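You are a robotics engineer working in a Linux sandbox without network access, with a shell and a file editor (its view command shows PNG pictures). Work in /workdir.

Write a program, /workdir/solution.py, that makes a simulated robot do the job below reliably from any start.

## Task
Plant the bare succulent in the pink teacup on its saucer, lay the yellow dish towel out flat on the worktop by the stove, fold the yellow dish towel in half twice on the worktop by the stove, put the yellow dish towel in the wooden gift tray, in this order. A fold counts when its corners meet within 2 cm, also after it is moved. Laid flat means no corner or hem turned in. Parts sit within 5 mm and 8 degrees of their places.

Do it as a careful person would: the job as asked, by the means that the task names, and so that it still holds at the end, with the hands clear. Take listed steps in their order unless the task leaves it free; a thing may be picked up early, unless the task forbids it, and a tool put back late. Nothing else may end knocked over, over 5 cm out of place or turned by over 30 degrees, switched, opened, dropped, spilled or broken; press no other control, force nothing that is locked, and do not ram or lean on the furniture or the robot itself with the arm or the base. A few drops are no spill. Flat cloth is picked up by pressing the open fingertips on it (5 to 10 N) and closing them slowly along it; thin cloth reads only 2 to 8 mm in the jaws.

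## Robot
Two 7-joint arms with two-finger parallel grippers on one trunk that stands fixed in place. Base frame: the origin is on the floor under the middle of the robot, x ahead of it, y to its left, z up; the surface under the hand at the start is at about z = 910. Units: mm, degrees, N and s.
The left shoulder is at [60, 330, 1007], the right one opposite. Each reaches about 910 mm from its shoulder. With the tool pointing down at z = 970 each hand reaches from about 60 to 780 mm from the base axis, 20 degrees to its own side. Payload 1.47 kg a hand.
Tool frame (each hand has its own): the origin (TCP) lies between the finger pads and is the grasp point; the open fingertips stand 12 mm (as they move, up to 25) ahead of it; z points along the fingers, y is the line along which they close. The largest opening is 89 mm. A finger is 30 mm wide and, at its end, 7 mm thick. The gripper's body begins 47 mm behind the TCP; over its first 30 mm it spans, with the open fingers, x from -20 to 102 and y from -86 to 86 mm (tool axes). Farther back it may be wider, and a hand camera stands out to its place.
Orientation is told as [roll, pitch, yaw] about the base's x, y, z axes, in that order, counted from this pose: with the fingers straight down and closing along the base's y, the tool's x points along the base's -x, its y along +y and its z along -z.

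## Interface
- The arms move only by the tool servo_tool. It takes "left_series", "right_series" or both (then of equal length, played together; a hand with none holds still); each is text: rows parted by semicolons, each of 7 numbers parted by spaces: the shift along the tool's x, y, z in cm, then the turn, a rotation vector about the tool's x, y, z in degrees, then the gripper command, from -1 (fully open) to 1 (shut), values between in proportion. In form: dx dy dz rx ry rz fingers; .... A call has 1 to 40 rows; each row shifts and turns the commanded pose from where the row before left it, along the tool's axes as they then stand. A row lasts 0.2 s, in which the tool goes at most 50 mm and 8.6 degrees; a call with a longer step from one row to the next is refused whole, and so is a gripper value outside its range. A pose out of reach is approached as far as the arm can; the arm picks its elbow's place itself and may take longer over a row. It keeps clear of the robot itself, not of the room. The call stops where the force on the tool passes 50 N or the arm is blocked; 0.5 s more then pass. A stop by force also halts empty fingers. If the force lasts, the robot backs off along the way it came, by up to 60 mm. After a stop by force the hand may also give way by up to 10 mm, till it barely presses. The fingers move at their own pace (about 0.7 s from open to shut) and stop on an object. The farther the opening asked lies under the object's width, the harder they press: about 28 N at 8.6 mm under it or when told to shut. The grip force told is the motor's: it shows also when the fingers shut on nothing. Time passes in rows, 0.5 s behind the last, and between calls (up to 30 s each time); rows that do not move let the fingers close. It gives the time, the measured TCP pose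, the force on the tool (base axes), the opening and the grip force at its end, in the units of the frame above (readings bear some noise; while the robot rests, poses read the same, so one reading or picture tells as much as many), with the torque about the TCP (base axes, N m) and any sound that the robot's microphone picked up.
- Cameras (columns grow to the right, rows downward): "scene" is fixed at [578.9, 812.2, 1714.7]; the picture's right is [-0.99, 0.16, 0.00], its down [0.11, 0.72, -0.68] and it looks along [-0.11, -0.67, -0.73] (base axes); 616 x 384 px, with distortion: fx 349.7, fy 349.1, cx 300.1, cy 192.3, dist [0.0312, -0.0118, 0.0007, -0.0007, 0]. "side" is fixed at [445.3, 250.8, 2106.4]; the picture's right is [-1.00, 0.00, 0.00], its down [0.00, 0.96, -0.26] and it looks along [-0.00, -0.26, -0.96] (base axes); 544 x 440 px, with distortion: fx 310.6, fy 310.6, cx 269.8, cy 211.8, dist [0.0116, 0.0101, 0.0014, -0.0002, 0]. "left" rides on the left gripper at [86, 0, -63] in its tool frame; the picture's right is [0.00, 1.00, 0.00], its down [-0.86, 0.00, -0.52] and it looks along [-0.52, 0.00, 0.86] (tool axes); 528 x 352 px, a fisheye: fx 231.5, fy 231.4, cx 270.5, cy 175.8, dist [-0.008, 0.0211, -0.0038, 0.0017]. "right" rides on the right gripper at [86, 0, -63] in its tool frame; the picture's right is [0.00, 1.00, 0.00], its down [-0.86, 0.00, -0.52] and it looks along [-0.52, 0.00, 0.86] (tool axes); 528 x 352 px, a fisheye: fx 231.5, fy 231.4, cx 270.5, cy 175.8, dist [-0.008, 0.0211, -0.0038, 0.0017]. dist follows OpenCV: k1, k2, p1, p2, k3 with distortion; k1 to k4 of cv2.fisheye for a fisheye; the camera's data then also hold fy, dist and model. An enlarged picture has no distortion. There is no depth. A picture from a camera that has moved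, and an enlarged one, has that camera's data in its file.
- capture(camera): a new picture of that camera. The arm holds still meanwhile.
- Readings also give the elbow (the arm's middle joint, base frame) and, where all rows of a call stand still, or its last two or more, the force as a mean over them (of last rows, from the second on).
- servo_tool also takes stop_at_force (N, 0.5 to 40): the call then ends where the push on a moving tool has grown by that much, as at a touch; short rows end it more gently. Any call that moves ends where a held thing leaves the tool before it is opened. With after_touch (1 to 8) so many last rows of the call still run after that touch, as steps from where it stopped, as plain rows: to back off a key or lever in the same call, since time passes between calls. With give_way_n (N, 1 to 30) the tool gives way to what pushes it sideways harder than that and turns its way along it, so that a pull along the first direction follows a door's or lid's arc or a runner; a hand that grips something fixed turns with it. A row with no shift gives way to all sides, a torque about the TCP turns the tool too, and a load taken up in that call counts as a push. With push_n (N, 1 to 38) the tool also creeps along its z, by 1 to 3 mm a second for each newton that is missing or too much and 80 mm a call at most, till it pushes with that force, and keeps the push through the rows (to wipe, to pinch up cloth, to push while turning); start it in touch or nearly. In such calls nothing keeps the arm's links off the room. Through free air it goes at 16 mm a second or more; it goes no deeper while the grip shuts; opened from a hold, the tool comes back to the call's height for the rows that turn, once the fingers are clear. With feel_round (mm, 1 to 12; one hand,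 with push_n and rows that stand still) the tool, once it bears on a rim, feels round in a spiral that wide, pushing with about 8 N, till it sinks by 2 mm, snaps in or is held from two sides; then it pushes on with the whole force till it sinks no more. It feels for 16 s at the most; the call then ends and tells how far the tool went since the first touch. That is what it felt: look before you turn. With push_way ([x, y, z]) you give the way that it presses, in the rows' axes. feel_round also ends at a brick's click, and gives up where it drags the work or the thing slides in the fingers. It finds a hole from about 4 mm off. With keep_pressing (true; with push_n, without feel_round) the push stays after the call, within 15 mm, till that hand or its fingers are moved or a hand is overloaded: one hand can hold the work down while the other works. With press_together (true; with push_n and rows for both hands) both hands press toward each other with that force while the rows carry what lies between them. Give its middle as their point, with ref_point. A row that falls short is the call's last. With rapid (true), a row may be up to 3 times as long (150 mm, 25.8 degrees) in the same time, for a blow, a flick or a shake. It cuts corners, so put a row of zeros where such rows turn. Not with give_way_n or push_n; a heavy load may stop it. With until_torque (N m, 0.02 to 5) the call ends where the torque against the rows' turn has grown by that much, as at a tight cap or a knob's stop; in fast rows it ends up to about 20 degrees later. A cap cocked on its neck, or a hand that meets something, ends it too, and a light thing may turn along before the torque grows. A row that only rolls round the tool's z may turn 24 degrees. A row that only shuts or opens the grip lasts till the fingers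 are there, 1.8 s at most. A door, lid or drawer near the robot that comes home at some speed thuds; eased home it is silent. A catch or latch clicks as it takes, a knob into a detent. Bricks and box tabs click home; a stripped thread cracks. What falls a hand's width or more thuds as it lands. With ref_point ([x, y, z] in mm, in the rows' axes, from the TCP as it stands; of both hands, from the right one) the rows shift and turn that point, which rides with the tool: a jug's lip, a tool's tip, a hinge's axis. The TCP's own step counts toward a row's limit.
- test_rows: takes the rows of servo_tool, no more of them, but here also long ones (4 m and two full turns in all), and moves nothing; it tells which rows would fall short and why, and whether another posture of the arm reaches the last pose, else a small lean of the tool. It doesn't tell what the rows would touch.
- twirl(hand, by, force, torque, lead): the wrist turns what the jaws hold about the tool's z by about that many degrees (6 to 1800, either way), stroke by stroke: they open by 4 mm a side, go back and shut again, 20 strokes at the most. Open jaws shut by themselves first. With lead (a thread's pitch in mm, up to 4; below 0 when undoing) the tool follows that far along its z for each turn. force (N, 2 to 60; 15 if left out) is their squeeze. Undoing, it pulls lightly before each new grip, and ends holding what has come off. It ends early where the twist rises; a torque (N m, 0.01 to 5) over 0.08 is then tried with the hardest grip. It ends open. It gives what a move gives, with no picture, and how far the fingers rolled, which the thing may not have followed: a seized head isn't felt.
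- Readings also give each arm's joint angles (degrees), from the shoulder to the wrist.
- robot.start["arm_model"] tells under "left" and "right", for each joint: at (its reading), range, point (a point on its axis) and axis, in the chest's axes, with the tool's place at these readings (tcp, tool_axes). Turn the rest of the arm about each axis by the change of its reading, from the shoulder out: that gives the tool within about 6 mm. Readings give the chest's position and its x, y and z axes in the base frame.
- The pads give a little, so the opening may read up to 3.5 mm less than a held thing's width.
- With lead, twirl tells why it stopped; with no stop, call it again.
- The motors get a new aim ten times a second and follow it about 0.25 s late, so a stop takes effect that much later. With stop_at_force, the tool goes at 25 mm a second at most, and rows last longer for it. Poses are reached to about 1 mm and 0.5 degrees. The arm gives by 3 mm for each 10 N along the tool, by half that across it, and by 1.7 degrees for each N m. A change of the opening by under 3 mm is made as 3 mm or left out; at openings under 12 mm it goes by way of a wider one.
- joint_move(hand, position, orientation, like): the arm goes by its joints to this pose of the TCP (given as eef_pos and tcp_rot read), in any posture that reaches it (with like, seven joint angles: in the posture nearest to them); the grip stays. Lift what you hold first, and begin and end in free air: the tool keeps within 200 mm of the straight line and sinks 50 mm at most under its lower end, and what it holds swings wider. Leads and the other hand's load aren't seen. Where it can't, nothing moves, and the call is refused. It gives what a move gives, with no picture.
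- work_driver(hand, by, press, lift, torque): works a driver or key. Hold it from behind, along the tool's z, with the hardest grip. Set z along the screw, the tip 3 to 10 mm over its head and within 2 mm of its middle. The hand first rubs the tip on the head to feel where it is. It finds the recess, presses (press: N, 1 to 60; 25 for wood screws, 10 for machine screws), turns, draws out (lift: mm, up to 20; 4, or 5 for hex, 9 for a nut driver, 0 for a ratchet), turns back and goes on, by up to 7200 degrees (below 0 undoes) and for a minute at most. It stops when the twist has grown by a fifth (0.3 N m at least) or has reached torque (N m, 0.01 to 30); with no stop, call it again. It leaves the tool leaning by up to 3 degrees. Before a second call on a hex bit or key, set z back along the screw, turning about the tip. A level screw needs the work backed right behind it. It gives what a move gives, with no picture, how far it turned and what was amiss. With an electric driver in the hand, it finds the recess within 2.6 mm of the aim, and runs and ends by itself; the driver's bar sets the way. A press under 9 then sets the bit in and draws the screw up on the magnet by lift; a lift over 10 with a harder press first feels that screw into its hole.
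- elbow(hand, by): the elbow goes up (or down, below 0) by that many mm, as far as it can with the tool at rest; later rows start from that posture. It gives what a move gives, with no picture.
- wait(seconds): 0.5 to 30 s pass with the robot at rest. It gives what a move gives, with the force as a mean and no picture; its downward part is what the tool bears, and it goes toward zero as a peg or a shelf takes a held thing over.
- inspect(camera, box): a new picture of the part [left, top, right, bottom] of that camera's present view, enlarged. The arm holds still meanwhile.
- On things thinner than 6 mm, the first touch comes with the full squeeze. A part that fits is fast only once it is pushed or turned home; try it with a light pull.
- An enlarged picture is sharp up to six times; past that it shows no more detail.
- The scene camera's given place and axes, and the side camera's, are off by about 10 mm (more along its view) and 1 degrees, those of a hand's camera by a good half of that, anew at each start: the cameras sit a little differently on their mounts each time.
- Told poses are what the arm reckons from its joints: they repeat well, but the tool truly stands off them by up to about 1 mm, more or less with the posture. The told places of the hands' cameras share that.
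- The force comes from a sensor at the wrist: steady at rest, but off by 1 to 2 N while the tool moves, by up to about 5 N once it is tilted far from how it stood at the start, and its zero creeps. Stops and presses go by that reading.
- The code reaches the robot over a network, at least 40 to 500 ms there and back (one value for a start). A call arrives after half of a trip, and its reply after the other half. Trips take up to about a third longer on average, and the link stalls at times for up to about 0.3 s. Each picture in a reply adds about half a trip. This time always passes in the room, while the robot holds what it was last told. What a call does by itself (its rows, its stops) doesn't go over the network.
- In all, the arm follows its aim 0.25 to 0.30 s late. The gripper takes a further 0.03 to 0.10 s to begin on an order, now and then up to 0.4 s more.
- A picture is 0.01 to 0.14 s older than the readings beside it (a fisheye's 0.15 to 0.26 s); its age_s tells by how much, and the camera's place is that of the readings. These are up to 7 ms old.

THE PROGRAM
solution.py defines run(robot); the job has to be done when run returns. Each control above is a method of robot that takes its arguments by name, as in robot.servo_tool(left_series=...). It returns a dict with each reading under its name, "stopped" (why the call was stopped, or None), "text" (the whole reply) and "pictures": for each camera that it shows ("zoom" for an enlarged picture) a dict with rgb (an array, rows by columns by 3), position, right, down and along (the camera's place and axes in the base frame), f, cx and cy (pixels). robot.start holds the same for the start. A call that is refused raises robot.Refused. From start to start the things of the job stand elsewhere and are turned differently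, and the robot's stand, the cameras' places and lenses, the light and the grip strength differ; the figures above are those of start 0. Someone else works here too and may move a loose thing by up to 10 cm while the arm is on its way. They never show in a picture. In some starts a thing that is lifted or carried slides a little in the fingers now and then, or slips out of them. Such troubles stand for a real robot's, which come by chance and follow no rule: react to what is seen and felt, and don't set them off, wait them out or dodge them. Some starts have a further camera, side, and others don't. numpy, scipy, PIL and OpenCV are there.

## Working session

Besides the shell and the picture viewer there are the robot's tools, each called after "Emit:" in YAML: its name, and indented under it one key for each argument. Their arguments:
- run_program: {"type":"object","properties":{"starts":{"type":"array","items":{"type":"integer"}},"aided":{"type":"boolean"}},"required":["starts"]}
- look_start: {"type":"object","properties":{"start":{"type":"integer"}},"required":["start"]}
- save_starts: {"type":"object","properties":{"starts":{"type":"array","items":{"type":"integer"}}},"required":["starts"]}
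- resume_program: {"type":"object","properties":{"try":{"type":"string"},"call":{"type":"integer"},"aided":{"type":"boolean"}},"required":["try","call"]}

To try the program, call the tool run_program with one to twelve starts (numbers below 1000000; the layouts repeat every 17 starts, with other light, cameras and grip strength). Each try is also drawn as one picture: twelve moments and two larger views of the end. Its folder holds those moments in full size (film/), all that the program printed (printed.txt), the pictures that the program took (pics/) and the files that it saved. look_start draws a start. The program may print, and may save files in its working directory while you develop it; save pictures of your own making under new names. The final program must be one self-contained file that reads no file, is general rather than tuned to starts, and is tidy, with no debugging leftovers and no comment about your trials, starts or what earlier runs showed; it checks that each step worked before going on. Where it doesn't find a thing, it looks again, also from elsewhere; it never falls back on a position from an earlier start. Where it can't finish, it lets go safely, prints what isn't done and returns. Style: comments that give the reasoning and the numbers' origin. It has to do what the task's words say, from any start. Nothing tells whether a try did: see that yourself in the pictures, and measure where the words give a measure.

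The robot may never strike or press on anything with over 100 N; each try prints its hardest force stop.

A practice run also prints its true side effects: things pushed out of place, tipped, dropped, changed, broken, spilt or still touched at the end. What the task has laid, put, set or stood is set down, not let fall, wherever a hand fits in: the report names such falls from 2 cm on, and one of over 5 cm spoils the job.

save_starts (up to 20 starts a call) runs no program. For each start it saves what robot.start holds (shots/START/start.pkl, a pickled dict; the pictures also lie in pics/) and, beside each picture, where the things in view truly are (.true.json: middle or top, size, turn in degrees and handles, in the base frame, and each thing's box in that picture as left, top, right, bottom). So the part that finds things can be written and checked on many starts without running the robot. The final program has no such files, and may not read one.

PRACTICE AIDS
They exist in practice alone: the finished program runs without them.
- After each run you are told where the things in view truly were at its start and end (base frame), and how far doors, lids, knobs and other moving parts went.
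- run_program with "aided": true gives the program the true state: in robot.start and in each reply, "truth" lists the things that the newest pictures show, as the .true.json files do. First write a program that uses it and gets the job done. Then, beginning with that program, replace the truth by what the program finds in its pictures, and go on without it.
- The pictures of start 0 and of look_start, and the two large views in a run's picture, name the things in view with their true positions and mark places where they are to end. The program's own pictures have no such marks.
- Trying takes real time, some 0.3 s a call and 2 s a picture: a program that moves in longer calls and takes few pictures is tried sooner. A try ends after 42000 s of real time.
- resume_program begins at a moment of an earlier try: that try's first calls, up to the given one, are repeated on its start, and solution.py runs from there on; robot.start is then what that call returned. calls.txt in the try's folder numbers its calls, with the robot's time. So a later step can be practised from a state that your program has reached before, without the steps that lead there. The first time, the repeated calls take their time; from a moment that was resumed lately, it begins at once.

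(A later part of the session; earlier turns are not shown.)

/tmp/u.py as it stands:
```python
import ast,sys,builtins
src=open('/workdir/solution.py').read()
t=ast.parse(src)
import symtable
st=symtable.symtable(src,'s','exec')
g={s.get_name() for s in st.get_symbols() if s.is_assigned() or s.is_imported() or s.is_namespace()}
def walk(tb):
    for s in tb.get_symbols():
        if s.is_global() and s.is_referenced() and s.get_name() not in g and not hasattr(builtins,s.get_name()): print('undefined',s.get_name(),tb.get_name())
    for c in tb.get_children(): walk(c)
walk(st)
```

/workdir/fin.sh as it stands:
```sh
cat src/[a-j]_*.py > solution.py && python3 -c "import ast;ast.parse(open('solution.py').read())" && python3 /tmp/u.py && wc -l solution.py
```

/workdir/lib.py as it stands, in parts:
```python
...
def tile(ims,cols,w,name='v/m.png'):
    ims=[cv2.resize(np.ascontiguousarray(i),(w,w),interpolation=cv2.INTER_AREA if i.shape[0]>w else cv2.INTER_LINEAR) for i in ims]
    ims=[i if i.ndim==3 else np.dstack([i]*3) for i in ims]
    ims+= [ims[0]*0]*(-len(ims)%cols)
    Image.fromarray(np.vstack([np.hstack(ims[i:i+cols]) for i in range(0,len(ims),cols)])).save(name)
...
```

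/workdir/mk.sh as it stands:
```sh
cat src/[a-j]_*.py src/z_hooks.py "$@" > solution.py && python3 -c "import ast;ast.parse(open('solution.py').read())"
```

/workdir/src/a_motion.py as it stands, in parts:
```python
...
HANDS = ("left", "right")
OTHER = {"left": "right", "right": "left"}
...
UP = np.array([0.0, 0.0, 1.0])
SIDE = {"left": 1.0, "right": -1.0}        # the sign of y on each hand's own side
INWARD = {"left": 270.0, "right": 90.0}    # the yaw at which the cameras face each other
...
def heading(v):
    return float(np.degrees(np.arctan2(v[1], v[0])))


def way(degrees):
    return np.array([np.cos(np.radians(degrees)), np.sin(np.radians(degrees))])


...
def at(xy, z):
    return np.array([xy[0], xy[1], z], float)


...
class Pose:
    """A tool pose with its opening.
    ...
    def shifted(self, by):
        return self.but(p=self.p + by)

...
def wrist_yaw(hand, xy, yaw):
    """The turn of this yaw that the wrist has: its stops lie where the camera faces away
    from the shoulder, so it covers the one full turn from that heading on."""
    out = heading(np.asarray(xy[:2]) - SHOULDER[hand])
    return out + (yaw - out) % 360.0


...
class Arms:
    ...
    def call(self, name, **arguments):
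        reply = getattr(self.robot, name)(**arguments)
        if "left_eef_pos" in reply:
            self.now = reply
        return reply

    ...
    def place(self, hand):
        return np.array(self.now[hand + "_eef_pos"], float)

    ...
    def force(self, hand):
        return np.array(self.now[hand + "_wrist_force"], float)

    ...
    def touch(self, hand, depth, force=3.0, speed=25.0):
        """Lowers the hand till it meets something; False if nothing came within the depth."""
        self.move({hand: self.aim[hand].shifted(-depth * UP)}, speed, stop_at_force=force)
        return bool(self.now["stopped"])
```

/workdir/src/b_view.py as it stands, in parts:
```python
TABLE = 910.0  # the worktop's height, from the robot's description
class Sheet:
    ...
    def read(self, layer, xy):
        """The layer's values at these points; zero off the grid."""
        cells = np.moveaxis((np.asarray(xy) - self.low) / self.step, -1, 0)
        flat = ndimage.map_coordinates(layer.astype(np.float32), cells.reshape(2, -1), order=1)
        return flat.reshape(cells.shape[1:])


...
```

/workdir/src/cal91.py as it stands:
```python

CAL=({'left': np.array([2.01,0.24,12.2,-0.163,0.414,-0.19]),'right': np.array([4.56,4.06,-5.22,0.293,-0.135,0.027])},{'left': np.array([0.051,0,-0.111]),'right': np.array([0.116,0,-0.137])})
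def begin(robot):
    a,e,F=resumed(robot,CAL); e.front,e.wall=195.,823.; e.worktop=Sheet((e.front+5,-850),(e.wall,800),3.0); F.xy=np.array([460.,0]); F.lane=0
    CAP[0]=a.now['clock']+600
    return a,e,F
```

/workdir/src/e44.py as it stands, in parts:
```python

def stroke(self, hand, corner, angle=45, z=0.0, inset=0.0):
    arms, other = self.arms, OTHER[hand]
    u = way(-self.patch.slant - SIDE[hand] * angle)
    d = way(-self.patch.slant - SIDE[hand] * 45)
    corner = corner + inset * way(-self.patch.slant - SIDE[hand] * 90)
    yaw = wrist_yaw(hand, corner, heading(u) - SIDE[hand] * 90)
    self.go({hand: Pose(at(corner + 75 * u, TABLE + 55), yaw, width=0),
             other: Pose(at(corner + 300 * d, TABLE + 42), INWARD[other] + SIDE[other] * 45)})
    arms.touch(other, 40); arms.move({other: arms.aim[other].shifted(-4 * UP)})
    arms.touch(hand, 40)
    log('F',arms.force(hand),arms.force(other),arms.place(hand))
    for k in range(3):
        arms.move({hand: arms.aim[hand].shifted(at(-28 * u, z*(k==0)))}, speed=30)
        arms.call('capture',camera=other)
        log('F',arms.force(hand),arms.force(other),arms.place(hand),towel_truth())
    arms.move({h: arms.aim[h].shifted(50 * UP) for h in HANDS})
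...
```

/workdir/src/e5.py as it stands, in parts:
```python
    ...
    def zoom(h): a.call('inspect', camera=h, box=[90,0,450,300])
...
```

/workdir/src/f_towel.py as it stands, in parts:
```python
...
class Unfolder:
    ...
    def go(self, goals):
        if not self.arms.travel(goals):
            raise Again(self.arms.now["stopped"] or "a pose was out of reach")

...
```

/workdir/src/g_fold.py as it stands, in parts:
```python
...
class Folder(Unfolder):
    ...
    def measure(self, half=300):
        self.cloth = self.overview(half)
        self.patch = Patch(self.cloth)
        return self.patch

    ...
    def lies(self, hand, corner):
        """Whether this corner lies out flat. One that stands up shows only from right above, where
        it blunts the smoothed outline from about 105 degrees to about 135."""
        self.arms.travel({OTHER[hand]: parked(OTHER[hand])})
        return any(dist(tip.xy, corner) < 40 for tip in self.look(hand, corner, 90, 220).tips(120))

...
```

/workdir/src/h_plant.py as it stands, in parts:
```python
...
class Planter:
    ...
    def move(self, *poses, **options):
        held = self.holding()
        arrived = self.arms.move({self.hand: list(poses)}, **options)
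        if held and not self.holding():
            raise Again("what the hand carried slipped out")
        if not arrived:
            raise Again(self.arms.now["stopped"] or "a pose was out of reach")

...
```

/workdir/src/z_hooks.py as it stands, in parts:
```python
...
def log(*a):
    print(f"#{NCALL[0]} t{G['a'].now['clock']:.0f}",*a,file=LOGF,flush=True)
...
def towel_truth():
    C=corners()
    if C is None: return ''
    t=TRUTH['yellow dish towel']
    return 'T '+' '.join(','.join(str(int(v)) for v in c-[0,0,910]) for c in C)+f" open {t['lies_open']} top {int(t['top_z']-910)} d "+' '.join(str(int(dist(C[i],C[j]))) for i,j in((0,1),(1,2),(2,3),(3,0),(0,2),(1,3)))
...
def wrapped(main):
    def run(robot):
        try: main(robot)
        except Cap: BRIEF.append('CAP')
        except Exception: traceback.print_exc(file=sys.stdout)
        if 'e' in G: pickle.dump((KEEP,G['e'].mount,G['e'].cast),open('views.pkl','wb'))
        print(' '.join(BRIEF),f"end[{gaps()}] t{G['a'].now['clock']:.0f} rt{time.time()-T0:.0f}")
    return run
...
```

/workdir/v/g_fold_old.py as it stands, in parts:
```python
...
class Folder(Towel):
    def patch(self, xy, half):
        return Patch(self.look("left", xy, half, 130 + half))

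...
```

View /workdir/v/a.png

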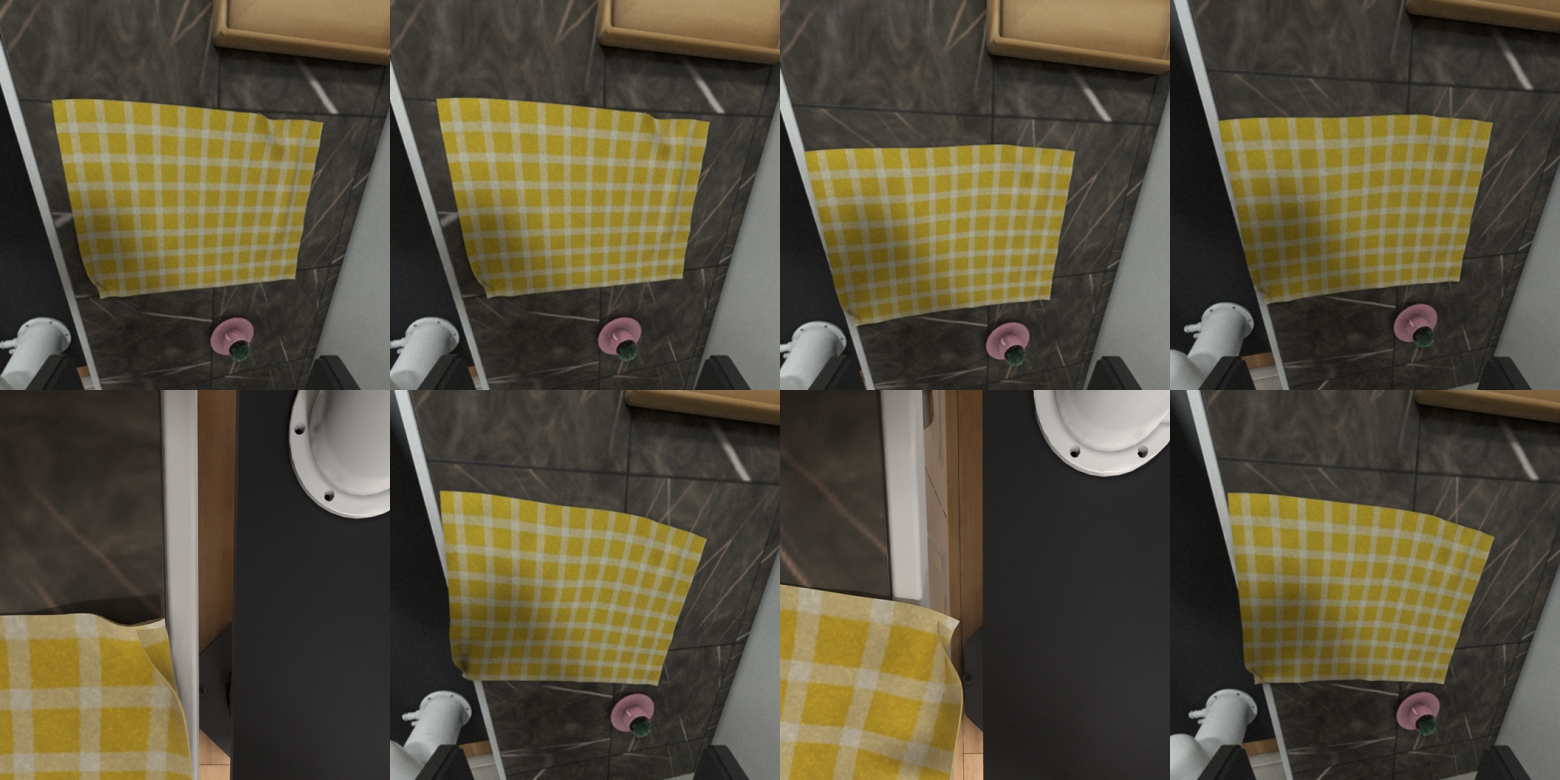

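```bash
cd /workdir && python3 - <<'EOF'
p='src/e44.py'; s=open(p).read()
s=s.replace('''    arms.touch(other, 40); arms.move({other: arms.aim[other].shifted(-4 * UP)})
    arms.touch(hand, 40)
''','''    arms.touch(hand, 40); arms.touch(other, 40)
    arms.move({other: arms.aim[other].shifted(-5 * UP)})
''').replace("z=0.0, inset","z=0.5, inset")
open(p,'w').write(s)
EOF
sh mk.sh src/cal91.py src/e44.py
```

```text
(no output)
```

Emit:
resume_program:
  try: "073_start91"
  call: 354
  aided: true

```text
start 91: the program ran to its end; ended at 879 s after 64 calls; force stops 0; side effects: none; picture: runs/076_start91/film.png
truly, at the start (base frame, mm): small pink saucer middle [573.0, -280.0, 919.0], turned -95.0 degrees; pink teacup middle [707.0, -235.0, 936.0], turned 177.0 degrees; bare succulent middle [765.0, -419.0, 945.0], turned -141.0 degrees; yellow dish towel middle [598.0, -93.0, 933.0], its own corners [[492.0, 3.0, 922.0], [610.0, -12.0, 911.0], [667.0, -211.0, 911.0], [542.0, -77.0, 965.0]], 23% lying open; worktop by the stove top [510.0, -100.0, 910.0], turned -90.0 degrees; tray top [552.0, 306.0, 917.0], turned -117.0 degrees; green trellis dome middle [308.0, -650.0, 948.0], turned -90.0 degrees; sweet pea seedling middle [257.0, -770.0, 951.0], turned -90.0 degrees; sweet pea seedling middle [257.0, -842.0, 951.0], turned -90.0 degrees; old red saucepan middle [402.0, -775.0, 962.0], turned -90.0 degrees; blue trellis hoop middle [526.0, -650.0, 918.0], turned -90.0 degrees; sweet pea seedling middle [257.0, -914.0, 951.0], turned -90.0 degrees; wooden gift tray middle [552.0, 306.0, 930.0], turned -117.0 degrees; beaded cane middle [462.0, -995.0, 1060.0], turned -90.0 degrees; yellow ball finial middle [252.0, -982.0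, 929.0], turned -90.0 degrees; beaded cane middle [462.0, -1045.0, 1060.0], turned -90.0 degrees
truly, at the end (base frame, mm): small pink saucer middle [533.0, -289.0, 919.0], turned -96.0 degrees; pink teacup middle [527.0, -284.0, 941.0], turned 130.0 degrees; bare succulent middle [532.0, -292.0, 962.0], turned -128.0 degrees; yellow dish towel middle [418.0, -23.0, 911.0], its own corners [[626.0, -191.0, 921.0], [653.0, 120.0, 911.0], [210.0, 127.0, 911.0], [208.0, -158.0, 911.0]], 96% lying open; worktop by the stove top [510.0, -100.0, 910.0], turned -90.0 degrees; tray top [634.0, 365.0, 917.0], turned -90.0 degrees
22.22351344503132 T 686,-153,11 685,156,1 248,169,1 269,-134,12 open 0.98 top 19 d 309 437 303 417 543 507
{} 18.382708222426956 T 646,-173,12 650,136,1 210,114,1 220,-168,1 open 0.95 top 18 d 309 440 282 426 522 526
{'angle': 0, 'inset': 20} 20.144749263746853 T 626,-191,11 653,120,1 213,129,1 199,-149,1 open 0.95 top 18 d 312 440 278 429 522 527
{'angle': 90} 19.61099711976792 T 626,-191,11 653,120,1 210,127,1 208,-158,1 open 0.96 top 16 d 312 443 285 419 523 524
liesr204:1 liesr182:0 liesr190:0 end[] t878 rt151
```

```bash
cd /workdir && grep -E " F |STOP|SHORT" runs/076_start91/log.txt | cut -c1-200; cat > zs.py <<'EOF'
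from lib import *
import sys
fs=sorted(glob.glob(f'runs/{sys.argv[1]}/pics/*zoom.png'))
ims=[np.array(Image.open(f).convert('RGB')) for f in fs]
tile(ims[1:13],4,390,'v/a.png')
EOF
python3 zs.py 076_start91
```

```text
#8 t788 F [0.6 1.  0.4] [-0.1  0.4  7.6] [284.8 -92.5 935.9]
#10 t790 F [1.1 1.  0.8] [-0.4  0.9  8. ] [ 263.9 -111.1  936.3] T 685,-155,10 685,156,1 248,169,1 267,-135,12 open 0.99 top 18 d 311 437 304 418 544 509
#12 t793 F [2.3 2.5 1.4] [-0.5  0.2  7.9] [ 243.3 -130.1  936.9] T 666,-167,11 691,144,1 245,148,1 244,-145,1 open 0.96 top 15 d 312 446 293 422 525 532
#14 t795 F [4.4 4.2 0.9] [-2.6 -2.2  6.7] [ 223.6 -147.7  936.8] T 646,-175,11 682,135,1 244,125,1 224,-155,1 open 0.91 top 15 d 312 438 280 422 501 542
#30 t822 F [1.1 1.  0.5] [-0.5  1.2  8.3] [ 280.3 -159.5  936.3]
#32 t824 F [1.1 1.  0.2] [-0.4  1.4  8.8] [ 252.7 -159.2  936.4] T 645,-174,11 650,136,1 210,114,1 216,-165,1 open 0.96 top 18 d 310 440 279 429 521 528
#34 t827 F [0.9 1.1 0.5] [-0.6  1.4  9.1] [ 224.7 -158.5  936.5] T 634,-184,12 652,126,1 212,121,1 206,-156,1 open 0.95 top 20 d 310 440 277 429 520 527
#36 t829 F [1.8 1.3 1.6] [-0.3  1.1  8.7] [ 196.5 -157.7  936.9] T 626,-191,11 653,120,1 214,127,1 193,-151,0 open 0.96 top 11 d 312 439 278 434 520 533
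#49 t856 F [0.8 0.9 0.5] [0.1 1.1 8. ] [190.  -84.4 936.3]
#51 t858 F [0.7 1.3 0.2] [-0.6  1.6  8.8] [ 186.7 -112.6  936.2] T 626,-191,11 653,120,1 211,128,1 206,-157,1 open 0.95 top 17 d 312 442 285 421 523 525
#53 t860 F [0.6 1.  0.3] [-0.4  1.3  8.9] [ 183.5 -140.   936.5] T 626,-191,11 653,120,1 210,127,1 213,-163,1 open 0.96 top 11 d 312 443 290 414 523 523
#55 t862 F [0.5 0.9 0.4] [-0.4  1.6  9.1] [ 180.5 -168.   936.4] T 626,-191,11 653,120,1 210,127,1 208,-158,1 open 0.96 top 16 d 312 443 285 419 523 524
```

View /workdir/v/a.png

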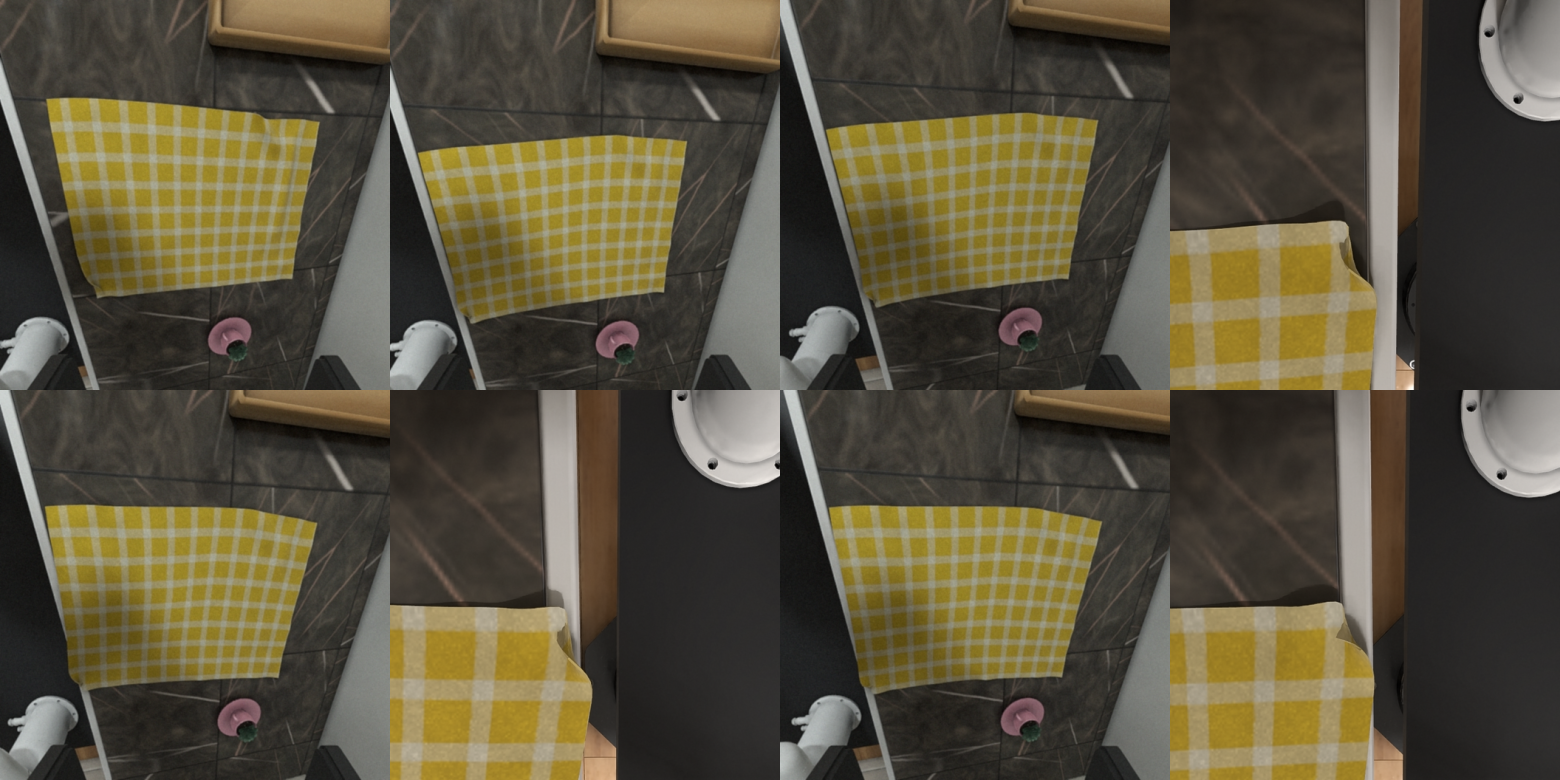

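```bash
cd /workdir && for r in 053 056 064 065 070 071 072; do echo "== $r"; for d in runs/${r}_start*; do echo -n "$(grep -h -o '>> s[0-9][0-9]*' $d/log.txt | sed 's/>> s//' | tr '\n' ' ')| "; done; echo; done; diff <(sed -n '/def trail/,/def abreast/p' bak/solution066.py) <(sed -n '/def trail/,/def abreast/p' src/f_towel.py)
```

```text
== 053
| 529 282 | 556 281 | 538 276 | 557 276 | 446 517 192 | 459 566 225 | 545 279 | 344 412 511 271 | 478 546 239 | 465 574 243 239 552 279 | 489 519 257 | 
== 056
494 569 236 | 544 274 | 422 527 231 344 359 516 | 482 528 290 | 467 551 243 | 508 274 | 352 503 196 496 270 | 423 474 499 264 | 523 285 | 532 294 | 530 286 | 471 533 246 | 
== 064
510 244 | 
== 065
| 
== 070
452 491 489 496 551 272 | 454 537 262 | 516 279 | 534 278 | 514 276 | 425 350 512 252 | 460 504 301 499 205 | 454 503 266 | 
== 071
449 533 236 | 540 292 | 555 289 | 519 544 278 | 529 288 | 509 275 | 438 537 271 | 426 483 523 270 | 
== 072
421 455 537 232 | 520 287 | 549 288 | 544 291 | 505 493 485 498 257 | 536 274 | 435 482 485 475 419 420 403 484 519 291 | 476 420 427 554 289 | 427 503 277 | 392 487 514 266 | 514 267 | 407 479 530 240 | 
2,4c2,4
<         """Hangs the towel from one hand, lets it down beyond the worktop's front and draws it up
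<         over that edge, which combs its lowest corner out flat; gives that corner's place and the
<         length that hung."""
---
>         """Hangs the towel from one hand and trails it along the worktop, which lays its lowest
>         corner out; gives that corner's place and the length that hung. Held by one hand only, it
>         stays well over the worktop, so that a slip does not put it on the floor."""
6,8c6,8
<         start = -side * 180
<         hold = Pose((370, start, 1480), self.facing(holder, (370, start), INWARD[holder]), width=0)
<         watch = Pose((330, start - side * 260, 1150), INWARD[taker], (0, side * 60))
---
>         start, u = np.array([self.front + 135, -side * 180]), way(side * 42)
>         hold = Pose(at(start, 1480), self.facing(holder, start, INWARD[holder]), width=0)
>         watch = Pose((330, start[1] - side * 260, 1150), INWARD[taker], (0, side * 60))
12c12
<         hanging = Cloth(self.eyes, view, Sheet((120, 880), (620, 1450), 2.0, True), start)
---
>         hanging = Cloth(self.eyes, view, Sheet((120, 880), (620, 1450), 2.0, True), start[1])
15,17c15,17
<         over, u, low = np.array([self.front - 58, -side * 110]), way(side * 25), TABLE + max(length - 190, 80)
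<         station = lambda along, z: Pose(at(over + along * u, z), self.facing(holder, over, heading(-u)), width=0)
<         self.carry({holder: [station(0, min(TABLE + length + 40, 1480)), station(0, low + 60), station(470, low)]})
---
>         low = TABLE + max(length - 190, 80)
>         self.carry({holder: [Pose(at(start + along * u, z), self.facing(holder, start, heading(-u)), width=0)
>                              for along, z in ((0, min(TABLE + length + 15, 1480)), (190, low + 20), (400, low))]})
19,27c19,22
<         for along in (470, 530):
<             cloth = self.look(taker, over + (along - 250) * u, 260, 400)
<             if not cloth.found:
<                 break
<             tip = cloth.ring[np.argmin(cloth.ring @ u)]
<             if tip[0] > self.front + 50:
<                 return tip, length
<             self.carry({holder: [station(530, low + 40)]})
<         raise Again("the towel's tip did not come up on the worktop")
---
>         cloth = self.look(taker, start + 150 * u, 260, 400)
>         if not cloth.found:
>             raise Again("the towel's tip does not show on the worktop")
>         return cloth.ring[np.argmin(cloth.ring @ u)], length
```

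```bash
cd /workdir && cat > src/e44.py <<'EOF'

def stroke(self, hand, corner, angle=45, z=1.0, inset=0.0):
    arms, other = self.arms, OTHER[hand]
    u = way(-self.patch.slant - SIDE[hand] * angle)
    corner = corner + inset * way(-self.patch.slant - SIDE[hand] * 90)
    yaw = wrist_yaw(hand, corner, heading(u) - SIDE[hand] * 90)
    self.go({hand: Pose(at(corner + 75 * u, TABLE + 55), yaw, width=0),
             other: Pose(at(corner + 300 * way(-self.patch.slant - SIDE[hand] * 35), TABLE + 55), INWARD[other] + SIDE[other] * 45, width=20)})
    arms.touch(hand, 40); arms.touch(other, 40)
    arms.move({other: arms.aim[other].shifted(-9 * UP), hand: arms.aim[hand].shifted(z*UP)})
    log('F',arms.force(hand),arms.force(other),arms.place(hand))
    for k in range(4):
        arms.move({hand: arms.aim[hand].shifted(at(-22 * u, 0))}, speed=30)
        arms.call('capture',camera=other)
        log('F',arms.force(hand),arms.force(other),arms.place(hand),towel_truth())
    arms.move({h: arms.aim[h].shifted(50 * UP) for h in HANDS})
def main(robot):
    a,e,F=begin(robot)
    F.measure(); print(F.patch.flaw,towel_truth())
    for kw in (dict(angle=0,inset=12,z=2),dict(angle=0,inset=28,z=2)):
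        stroke(F,'right',F.patch.hems[0][1],**kw)
        F.measure(); print(kw,F.patch.flaw,towel_truth())
        F.lies('right',F.patch.hems[0][1])
        if F.patch.flaw<12: break
run=wrapped(main)
EOF
sh mk.sh src/cal91.py src/e44.py
```

```text
(no output)
```

Emit:
resume_program:
  try: "073_start91"
  call: 354
  aided: true

```text
start 91: the program ran to its end; ended at 850 s after 46 calls; force stops 0; side effects: none; picture: runs/077_start91/film.png
truly, at the start (base frame, mm): small pink saucer middle [573.0, -280.0, 919.0], turned -95.0 degrees; pink teacup middle [707.0, -235.0, 936.0], turned 177.0 degrees; bare succulent middle [765.0, -419.0, 945.0], turned -141.0 degrees; yellow dish towel middle [598.0, -93.0, 933.0], its own corners [[492.0, 3.0, 922.0], [610.0, -12.0, 911.0], [667.0, -211.0, 911.0], [542.0, -77.0, 965.0]], 23% lying open; worktop by the stove top [510.0, -100.0, 910.0], turned -90.0 degrees; tray top [552.0, 306.0, 917.0], turned -117.0 degrees; green trellis dome middle [308.0, -650.0, 948.0], turned -90.0 degrees; sweet pea seedling middle [257.0, -770.0, 951.0], turned -90.0 degrees; sweet pea seedling middle [257.0, -842.0, 951.0], turned -90.0 degrees; old red saucepan middle [402.0, -775.0, 962.0], turned -90.0 degrees; blue trellis hoop middle [526.0, -650.0, 918.0], turned -90.0 degrees; sweet pea seedling middle [257.0, -914.0, 951.0], turned -90.0 degrees; wooden gift tray middle [552.0, 306.0, 930.0], turned -117.0 degrees; beaded cane middle [462.0, -995.0, 1060.0], turned -90.0 degrees; yellow ball finial middle [252.0, -982.0, 929.0], turned -90.0 degrees; beaded cane middle [462.0, -1045.0, 1060.0], turned -90.0 degrees
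truly, at the end (base frame, mm): small pink saucer middle [533.0, -289.0, 919.0], turned -96.0 degrees; pink teacup middle [527.0, -284.0, 941.0], turned 130.0 degrees; bare succulent middle [532.0, -292.0, 962.0], turned -128.0 degrees; yellow dish towel middle [448.0, 3.0, 911.0], its own corners [[652.0, -173.0, 921.0], [689.0, 137.0, 911.0], [242.0, 164.0, 911.0], [231.0, -124.0, 911.0]], 97% lying open; worktop by the stove top [510.0, -100.0, 910.0], turned -90.0 degrees; tray top [634.0, 365.0, 917.0], turned -90.0 degrees
22.39023606533518 T 686,-153,11 685,156,1 248,169,1 269,-134,12 open 0.98 top 19 d 309 437 303 417 543 507
{'angle': 0, 'inset': 12, 'z': 2} 15.621039905990548 T 661,-171,10 697,140,1 249,165,1 247,-120,1 open 0.96 top 15 d 313 448 285 417 531 519
{'angle': 0, 'inset': 28, 'z': 2} 12.610832717817974 T 652,-173,11 689,137,1 242,164,1 231,-124,1 open 0.97 top 18 d 312 447 288 423 530 527
short! short! liesr229:0 short! short! liesr209:1 end[] t849 rt113
```

```bash
cd /workdir && grep -E " F |STOP|SHORT" runs/077_start91/log.txt | cut -c1-200; python3 zs.py 077_start91
```

```text
#8 t788 SHORT ['_run_code', '<module>', 'run', 'main', 'stroke'] {'left': (array([484.5,  29.7, 927.6]), 315, array([-0.2,  0.2]), 'at', array([485.7,  28.8, 936.2]), 315, [34.6, 11.3, 0.7, 108.3, -0.
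#8 t788 F [0.9 1.2 0.1] [-1.6  1.9 13.7] [ 305.  -134.8  938.5]
#10 t790 F [0.8 0.9 0.5] [-2.   2.2 13.6] [ 282.6 -133.8  938.1] T 686,-153,11 685,156,1 248,169,1 266,-138,4 open 0.98 top 19 d 309 437 307 420 543 511
#12 t792 F [1.1 1.3 0.1] [-1.8  2.5 13.9] [ 261.3 -132.6  937.9] T 677,-162,11 691,151,1 248,169,1 255,-136,1 open 0.98 top 19 d 313 443 305 422 541 521
#14 t795 F [1.8 1.6 1.1] [-2.2  2.4 14.1] [ 239.3 -131.3  937.8] T 659,-172,9 697,140,1 248,164,1 238,-129,1 open 0.96 top 15 d 314 449 293 423 530 532
#16 t797 F [0.6 0.9 0.2] [-1.7  2.3 13.9] [ 217.  -130.4  937.5] T 661,-171,10 697,140,1 249,165,1 247,-120,1 open 0.96 top 15 d 313 448 285 417 531 519
#17 t799 SHORT ['_run_code', '<module>', 'run', 'main', 'stroke'] {'left': (array([485.7,  28.8, 986.2]), 315, array([0.1, 0. ]), 'at', array([484.1,  30. , 977.3]), 315, [34.6, 9.3, 0.8, 103.8, -0.2,
#29 t824 SHORT ['_run_code', '<module>', 'run', 'main', 'stroke'] {'left': (array([485.8,  64.2, 927.5]), 315, array([ 0.2, -0.1]), 'at', array([486.9,  63.3, 936.3]), 315, [35.3, 7.7, -3.5, 113.0, 0.
#29 t824 F [0.7 1.1 0. ] [-1.1  1.8 14. ] [305.6 -96.6 938.3]
#31 t826 F [0.8 1.  0. ] [-1.7  1.7 14.6] [283.2 -95.3 938.3] T 661,-171,10 697,140,1 249,165,1 246,-120,1 open 0.96 top 18 d 313 448 285 418 531 520
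#33 t828 F [1.  0.7 0.2] [-1.3  1.7 13.9] [261.6 -94.  937.5] T 661,-171,10 697,140,1 249,165,1 246,-120,1 open 0.96 top 18 d 313 448 285 418 531 520
#35 t830 F [0.7 0.8 0. ] [-1.4  1.8 13.8] [239.8 -92.2 937.9] T 661,-171,10 697,140,1 249,165,1 246,-119,1 open 0.96 top 13 d 313 448 284 418 531 520
#37 t833 F [1.5 1.1 0. ] [-1.9  1.7 14.4] [218.2 -91.5 938.2] T 659,-172,9 697,140,1 251,166,1 230,-115,4 open 0.97 top 15 d 314 446 281 432 529 532
#38 t835 SHORT ['_run_code', '<module>', 'run', 'main', 'stroke'] {'left': (array([486.9,  63.3, 986.3]), 315, array([ 0.4, -0.3]), 'at', array([485.8,  64.5, 976.5]), 315, [35.2, 5.6, -3.4, 108.7, 0.
```

View /workdir/v/a.png

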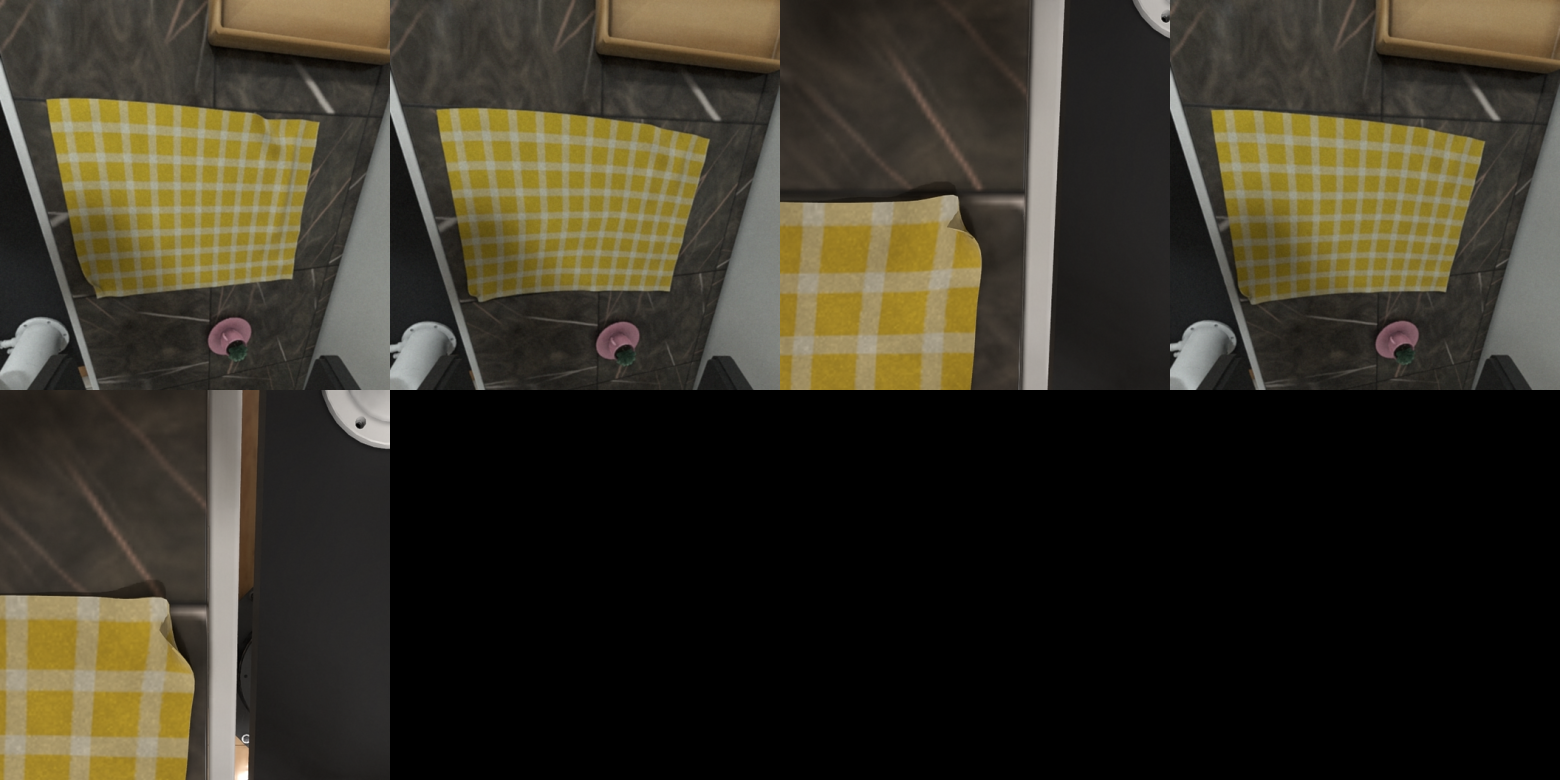

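```bash
cd /workdir && sh fin.sh && md5sum solution.py bak/solution073.py && wc -l solution.py && python3 -c "import ast;ast.parse(open('solution.py').read());print('ok')" && grep -n "open(\|pickle\|imwrite\|truth" solution.py | head
```

```text
1819 solution.py
0b2c06e933123fa8bccfffe009e7ddf0  solution.py
0b2c06e933123fa8bccfffe009e7ddf0  bak/solution073.py
1819 solution.py
ok
1106:    def turn_open(self, by):
1282:            self.turn_open(90 if left and (self.patch.crosswise or not right) else -90)
```

```bash
cd /workdir && for d in $(find . -maxdepth 2 -type d -name '073_start*' | sort); do echo "== $d"; cat $d/printed.txt | cut -c1-220 | head -20; done
```

```text
== ./runs/073_start83
Trying again: two opposite corners were not found
The job is done.
== ./runs/073_start84
The job is done.
== ./runs/073_start85
The job is done.
== ./runs/073_start86
The job is done.
== ./runs/073_start91
Trying again: what the hand carried slipped out
Trying again: the teacup has been moved
Trying again: two opposite corners were not found
Stopped: two opposite corners were not found
Not done: lay the towel out flat; fold the towel in half twice; put the towel in the gift tray
== ./runs/073_start92
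Trying again: what the hand carried slipped out
Trying again: what the hand carried slipped out
The job is done.
== ./runs/073_start93
The job is done.
== ./runs/073_start94
The job is done.
== ./runs/073_start95
The job is done.
== ./runs/073_start96
The job is done.
== ./runs/073_start97
Trying again: two opposite corners were not found
The job is done.
== ./runs/073_start98
Trying again: the succulent has been moved
The job is done.
```

```bash
cd /workdir && ls runs/073_start92 runs/073_start92/film; grep -n -i "left the\|slip\|thud\|sound" runs/073_start92/calls.txt | cut -c1-240 | head; sed -n 1,70p runs/073_start92/calls.txt | cut -c1-150
```

```text
runs/073_start92:
calls.txt
film
film.png
pics
printed.txt
solution.py
svy.pkl

runs/073_start92/film:
00_0s.png
01_26s.png
02_65s.png
03_89s.png
04_123s.png
05_183s.png
06_228s.png
07_321s.png
08_399s.png
09_493s.png
10_682s.png
11_755s.png
1 7.3 s servo_tool
2 8.4 s wait
3 8.7 s capture
4 8.9 s capture
5 12.3 s servo_tool
6 13.5 s wait
7 13.7 s capture
8 13.9 s capture
9 17.3 s servo_tool
10 18.5 s wait
11 18.7 s capture
12 19.0 s capture
13 26.2 s servo_tool
14 29.9 s servo_tool
15 30.1 s capture
16 30.4 s inspect
17 31.5 s servo_tool
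18 31.7 s capture
19 31.9 s inspect
20 34.4 s servo_tool
21 34.6 s capture
22 34.9 s inspect
23 37.9 s servo_tool
24 38.1 s capture
25 39.9 s servo_tool
26 42.6 s servo_tool
27 45.0 s servo_tool
28 47.6 s servo_tool
29 47.8 s capture
30 49.2 s servo_tool
31 51.2 s servo_tool
32 53.9 s servo_tool
33 56.2 s servo_tool
34 56.4 s capture
35 56.8 s inspect
36 57.8 s servo_tool
37 58.0 s capture
38 58.2 s inspect
39 60.6 s servo_tool
40 60.8 s capture
41 61.1 s inspect
42 64.7 s servo_tool
43 64.9 s capture
44 66.7 s servo_tool
45 69.4 s servo_tool
46 70.9 s servo_tool
47 72.1 s servo_tool
48 73.2 s servo_tool
49 74.1 s servo_tool
50 76.2 s servo_tool
51 78.7 s servo_tool
52 78.9 s capture
53 79.2 s inspect
54 81.0 s servo_tool
55 81.1 s capture
56 81.4 s inspect
57 82.6 s servo_tool
58 84.4 s joint_move
59 85.3 s servo_tool
60 85.5 s capture
61 85.8 s inspect
62 88.9 s servo_tool
63 98.0 s servo_tool
64 99.5 s servo_tool
65 101.1 s servo_tool
66 102.4 s servo_tool
67 103.9 s servo_tool
68 106.0 s servo_tool
69 109.4 s servo_tool
70 109.6 s capture
```

View /workdir/runs/073_start92/film.png

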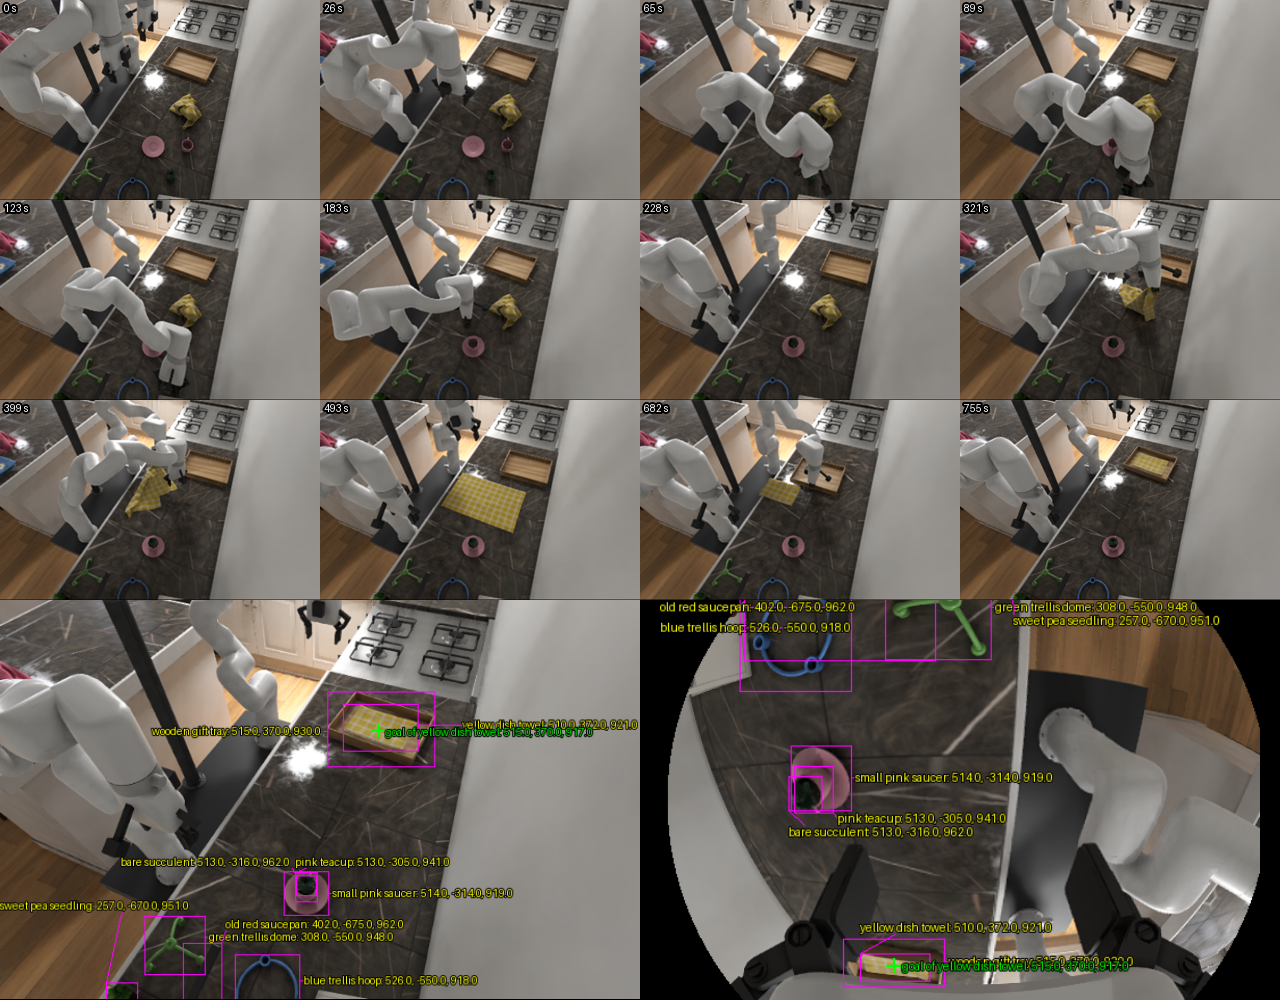

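```bash
cd /workdir && cmp runs/073_start92/solution.py solution.py && echo same; grep -n "slipped out" solution.py; grep -n "carry(" solution.py
```

```text
same
834:            raise Again("the towel slipped out")
836:            raise Again("a layer of the towel slipped out")
1438:            raise Again("what the hand carried slipped out")
827:    def carry(self, goals, **options):
843:        self.carry({hand: [poses[hand] for poses in stations] for hand in HANDS}, **options)
934:        self.carry({holder: [up, hold], taker: [parked(taker), watch]})
940:        self.carry({holder: [Pose(at(start + along * u, z), self.facing(holder, start, heading(-u)), width=0)
```

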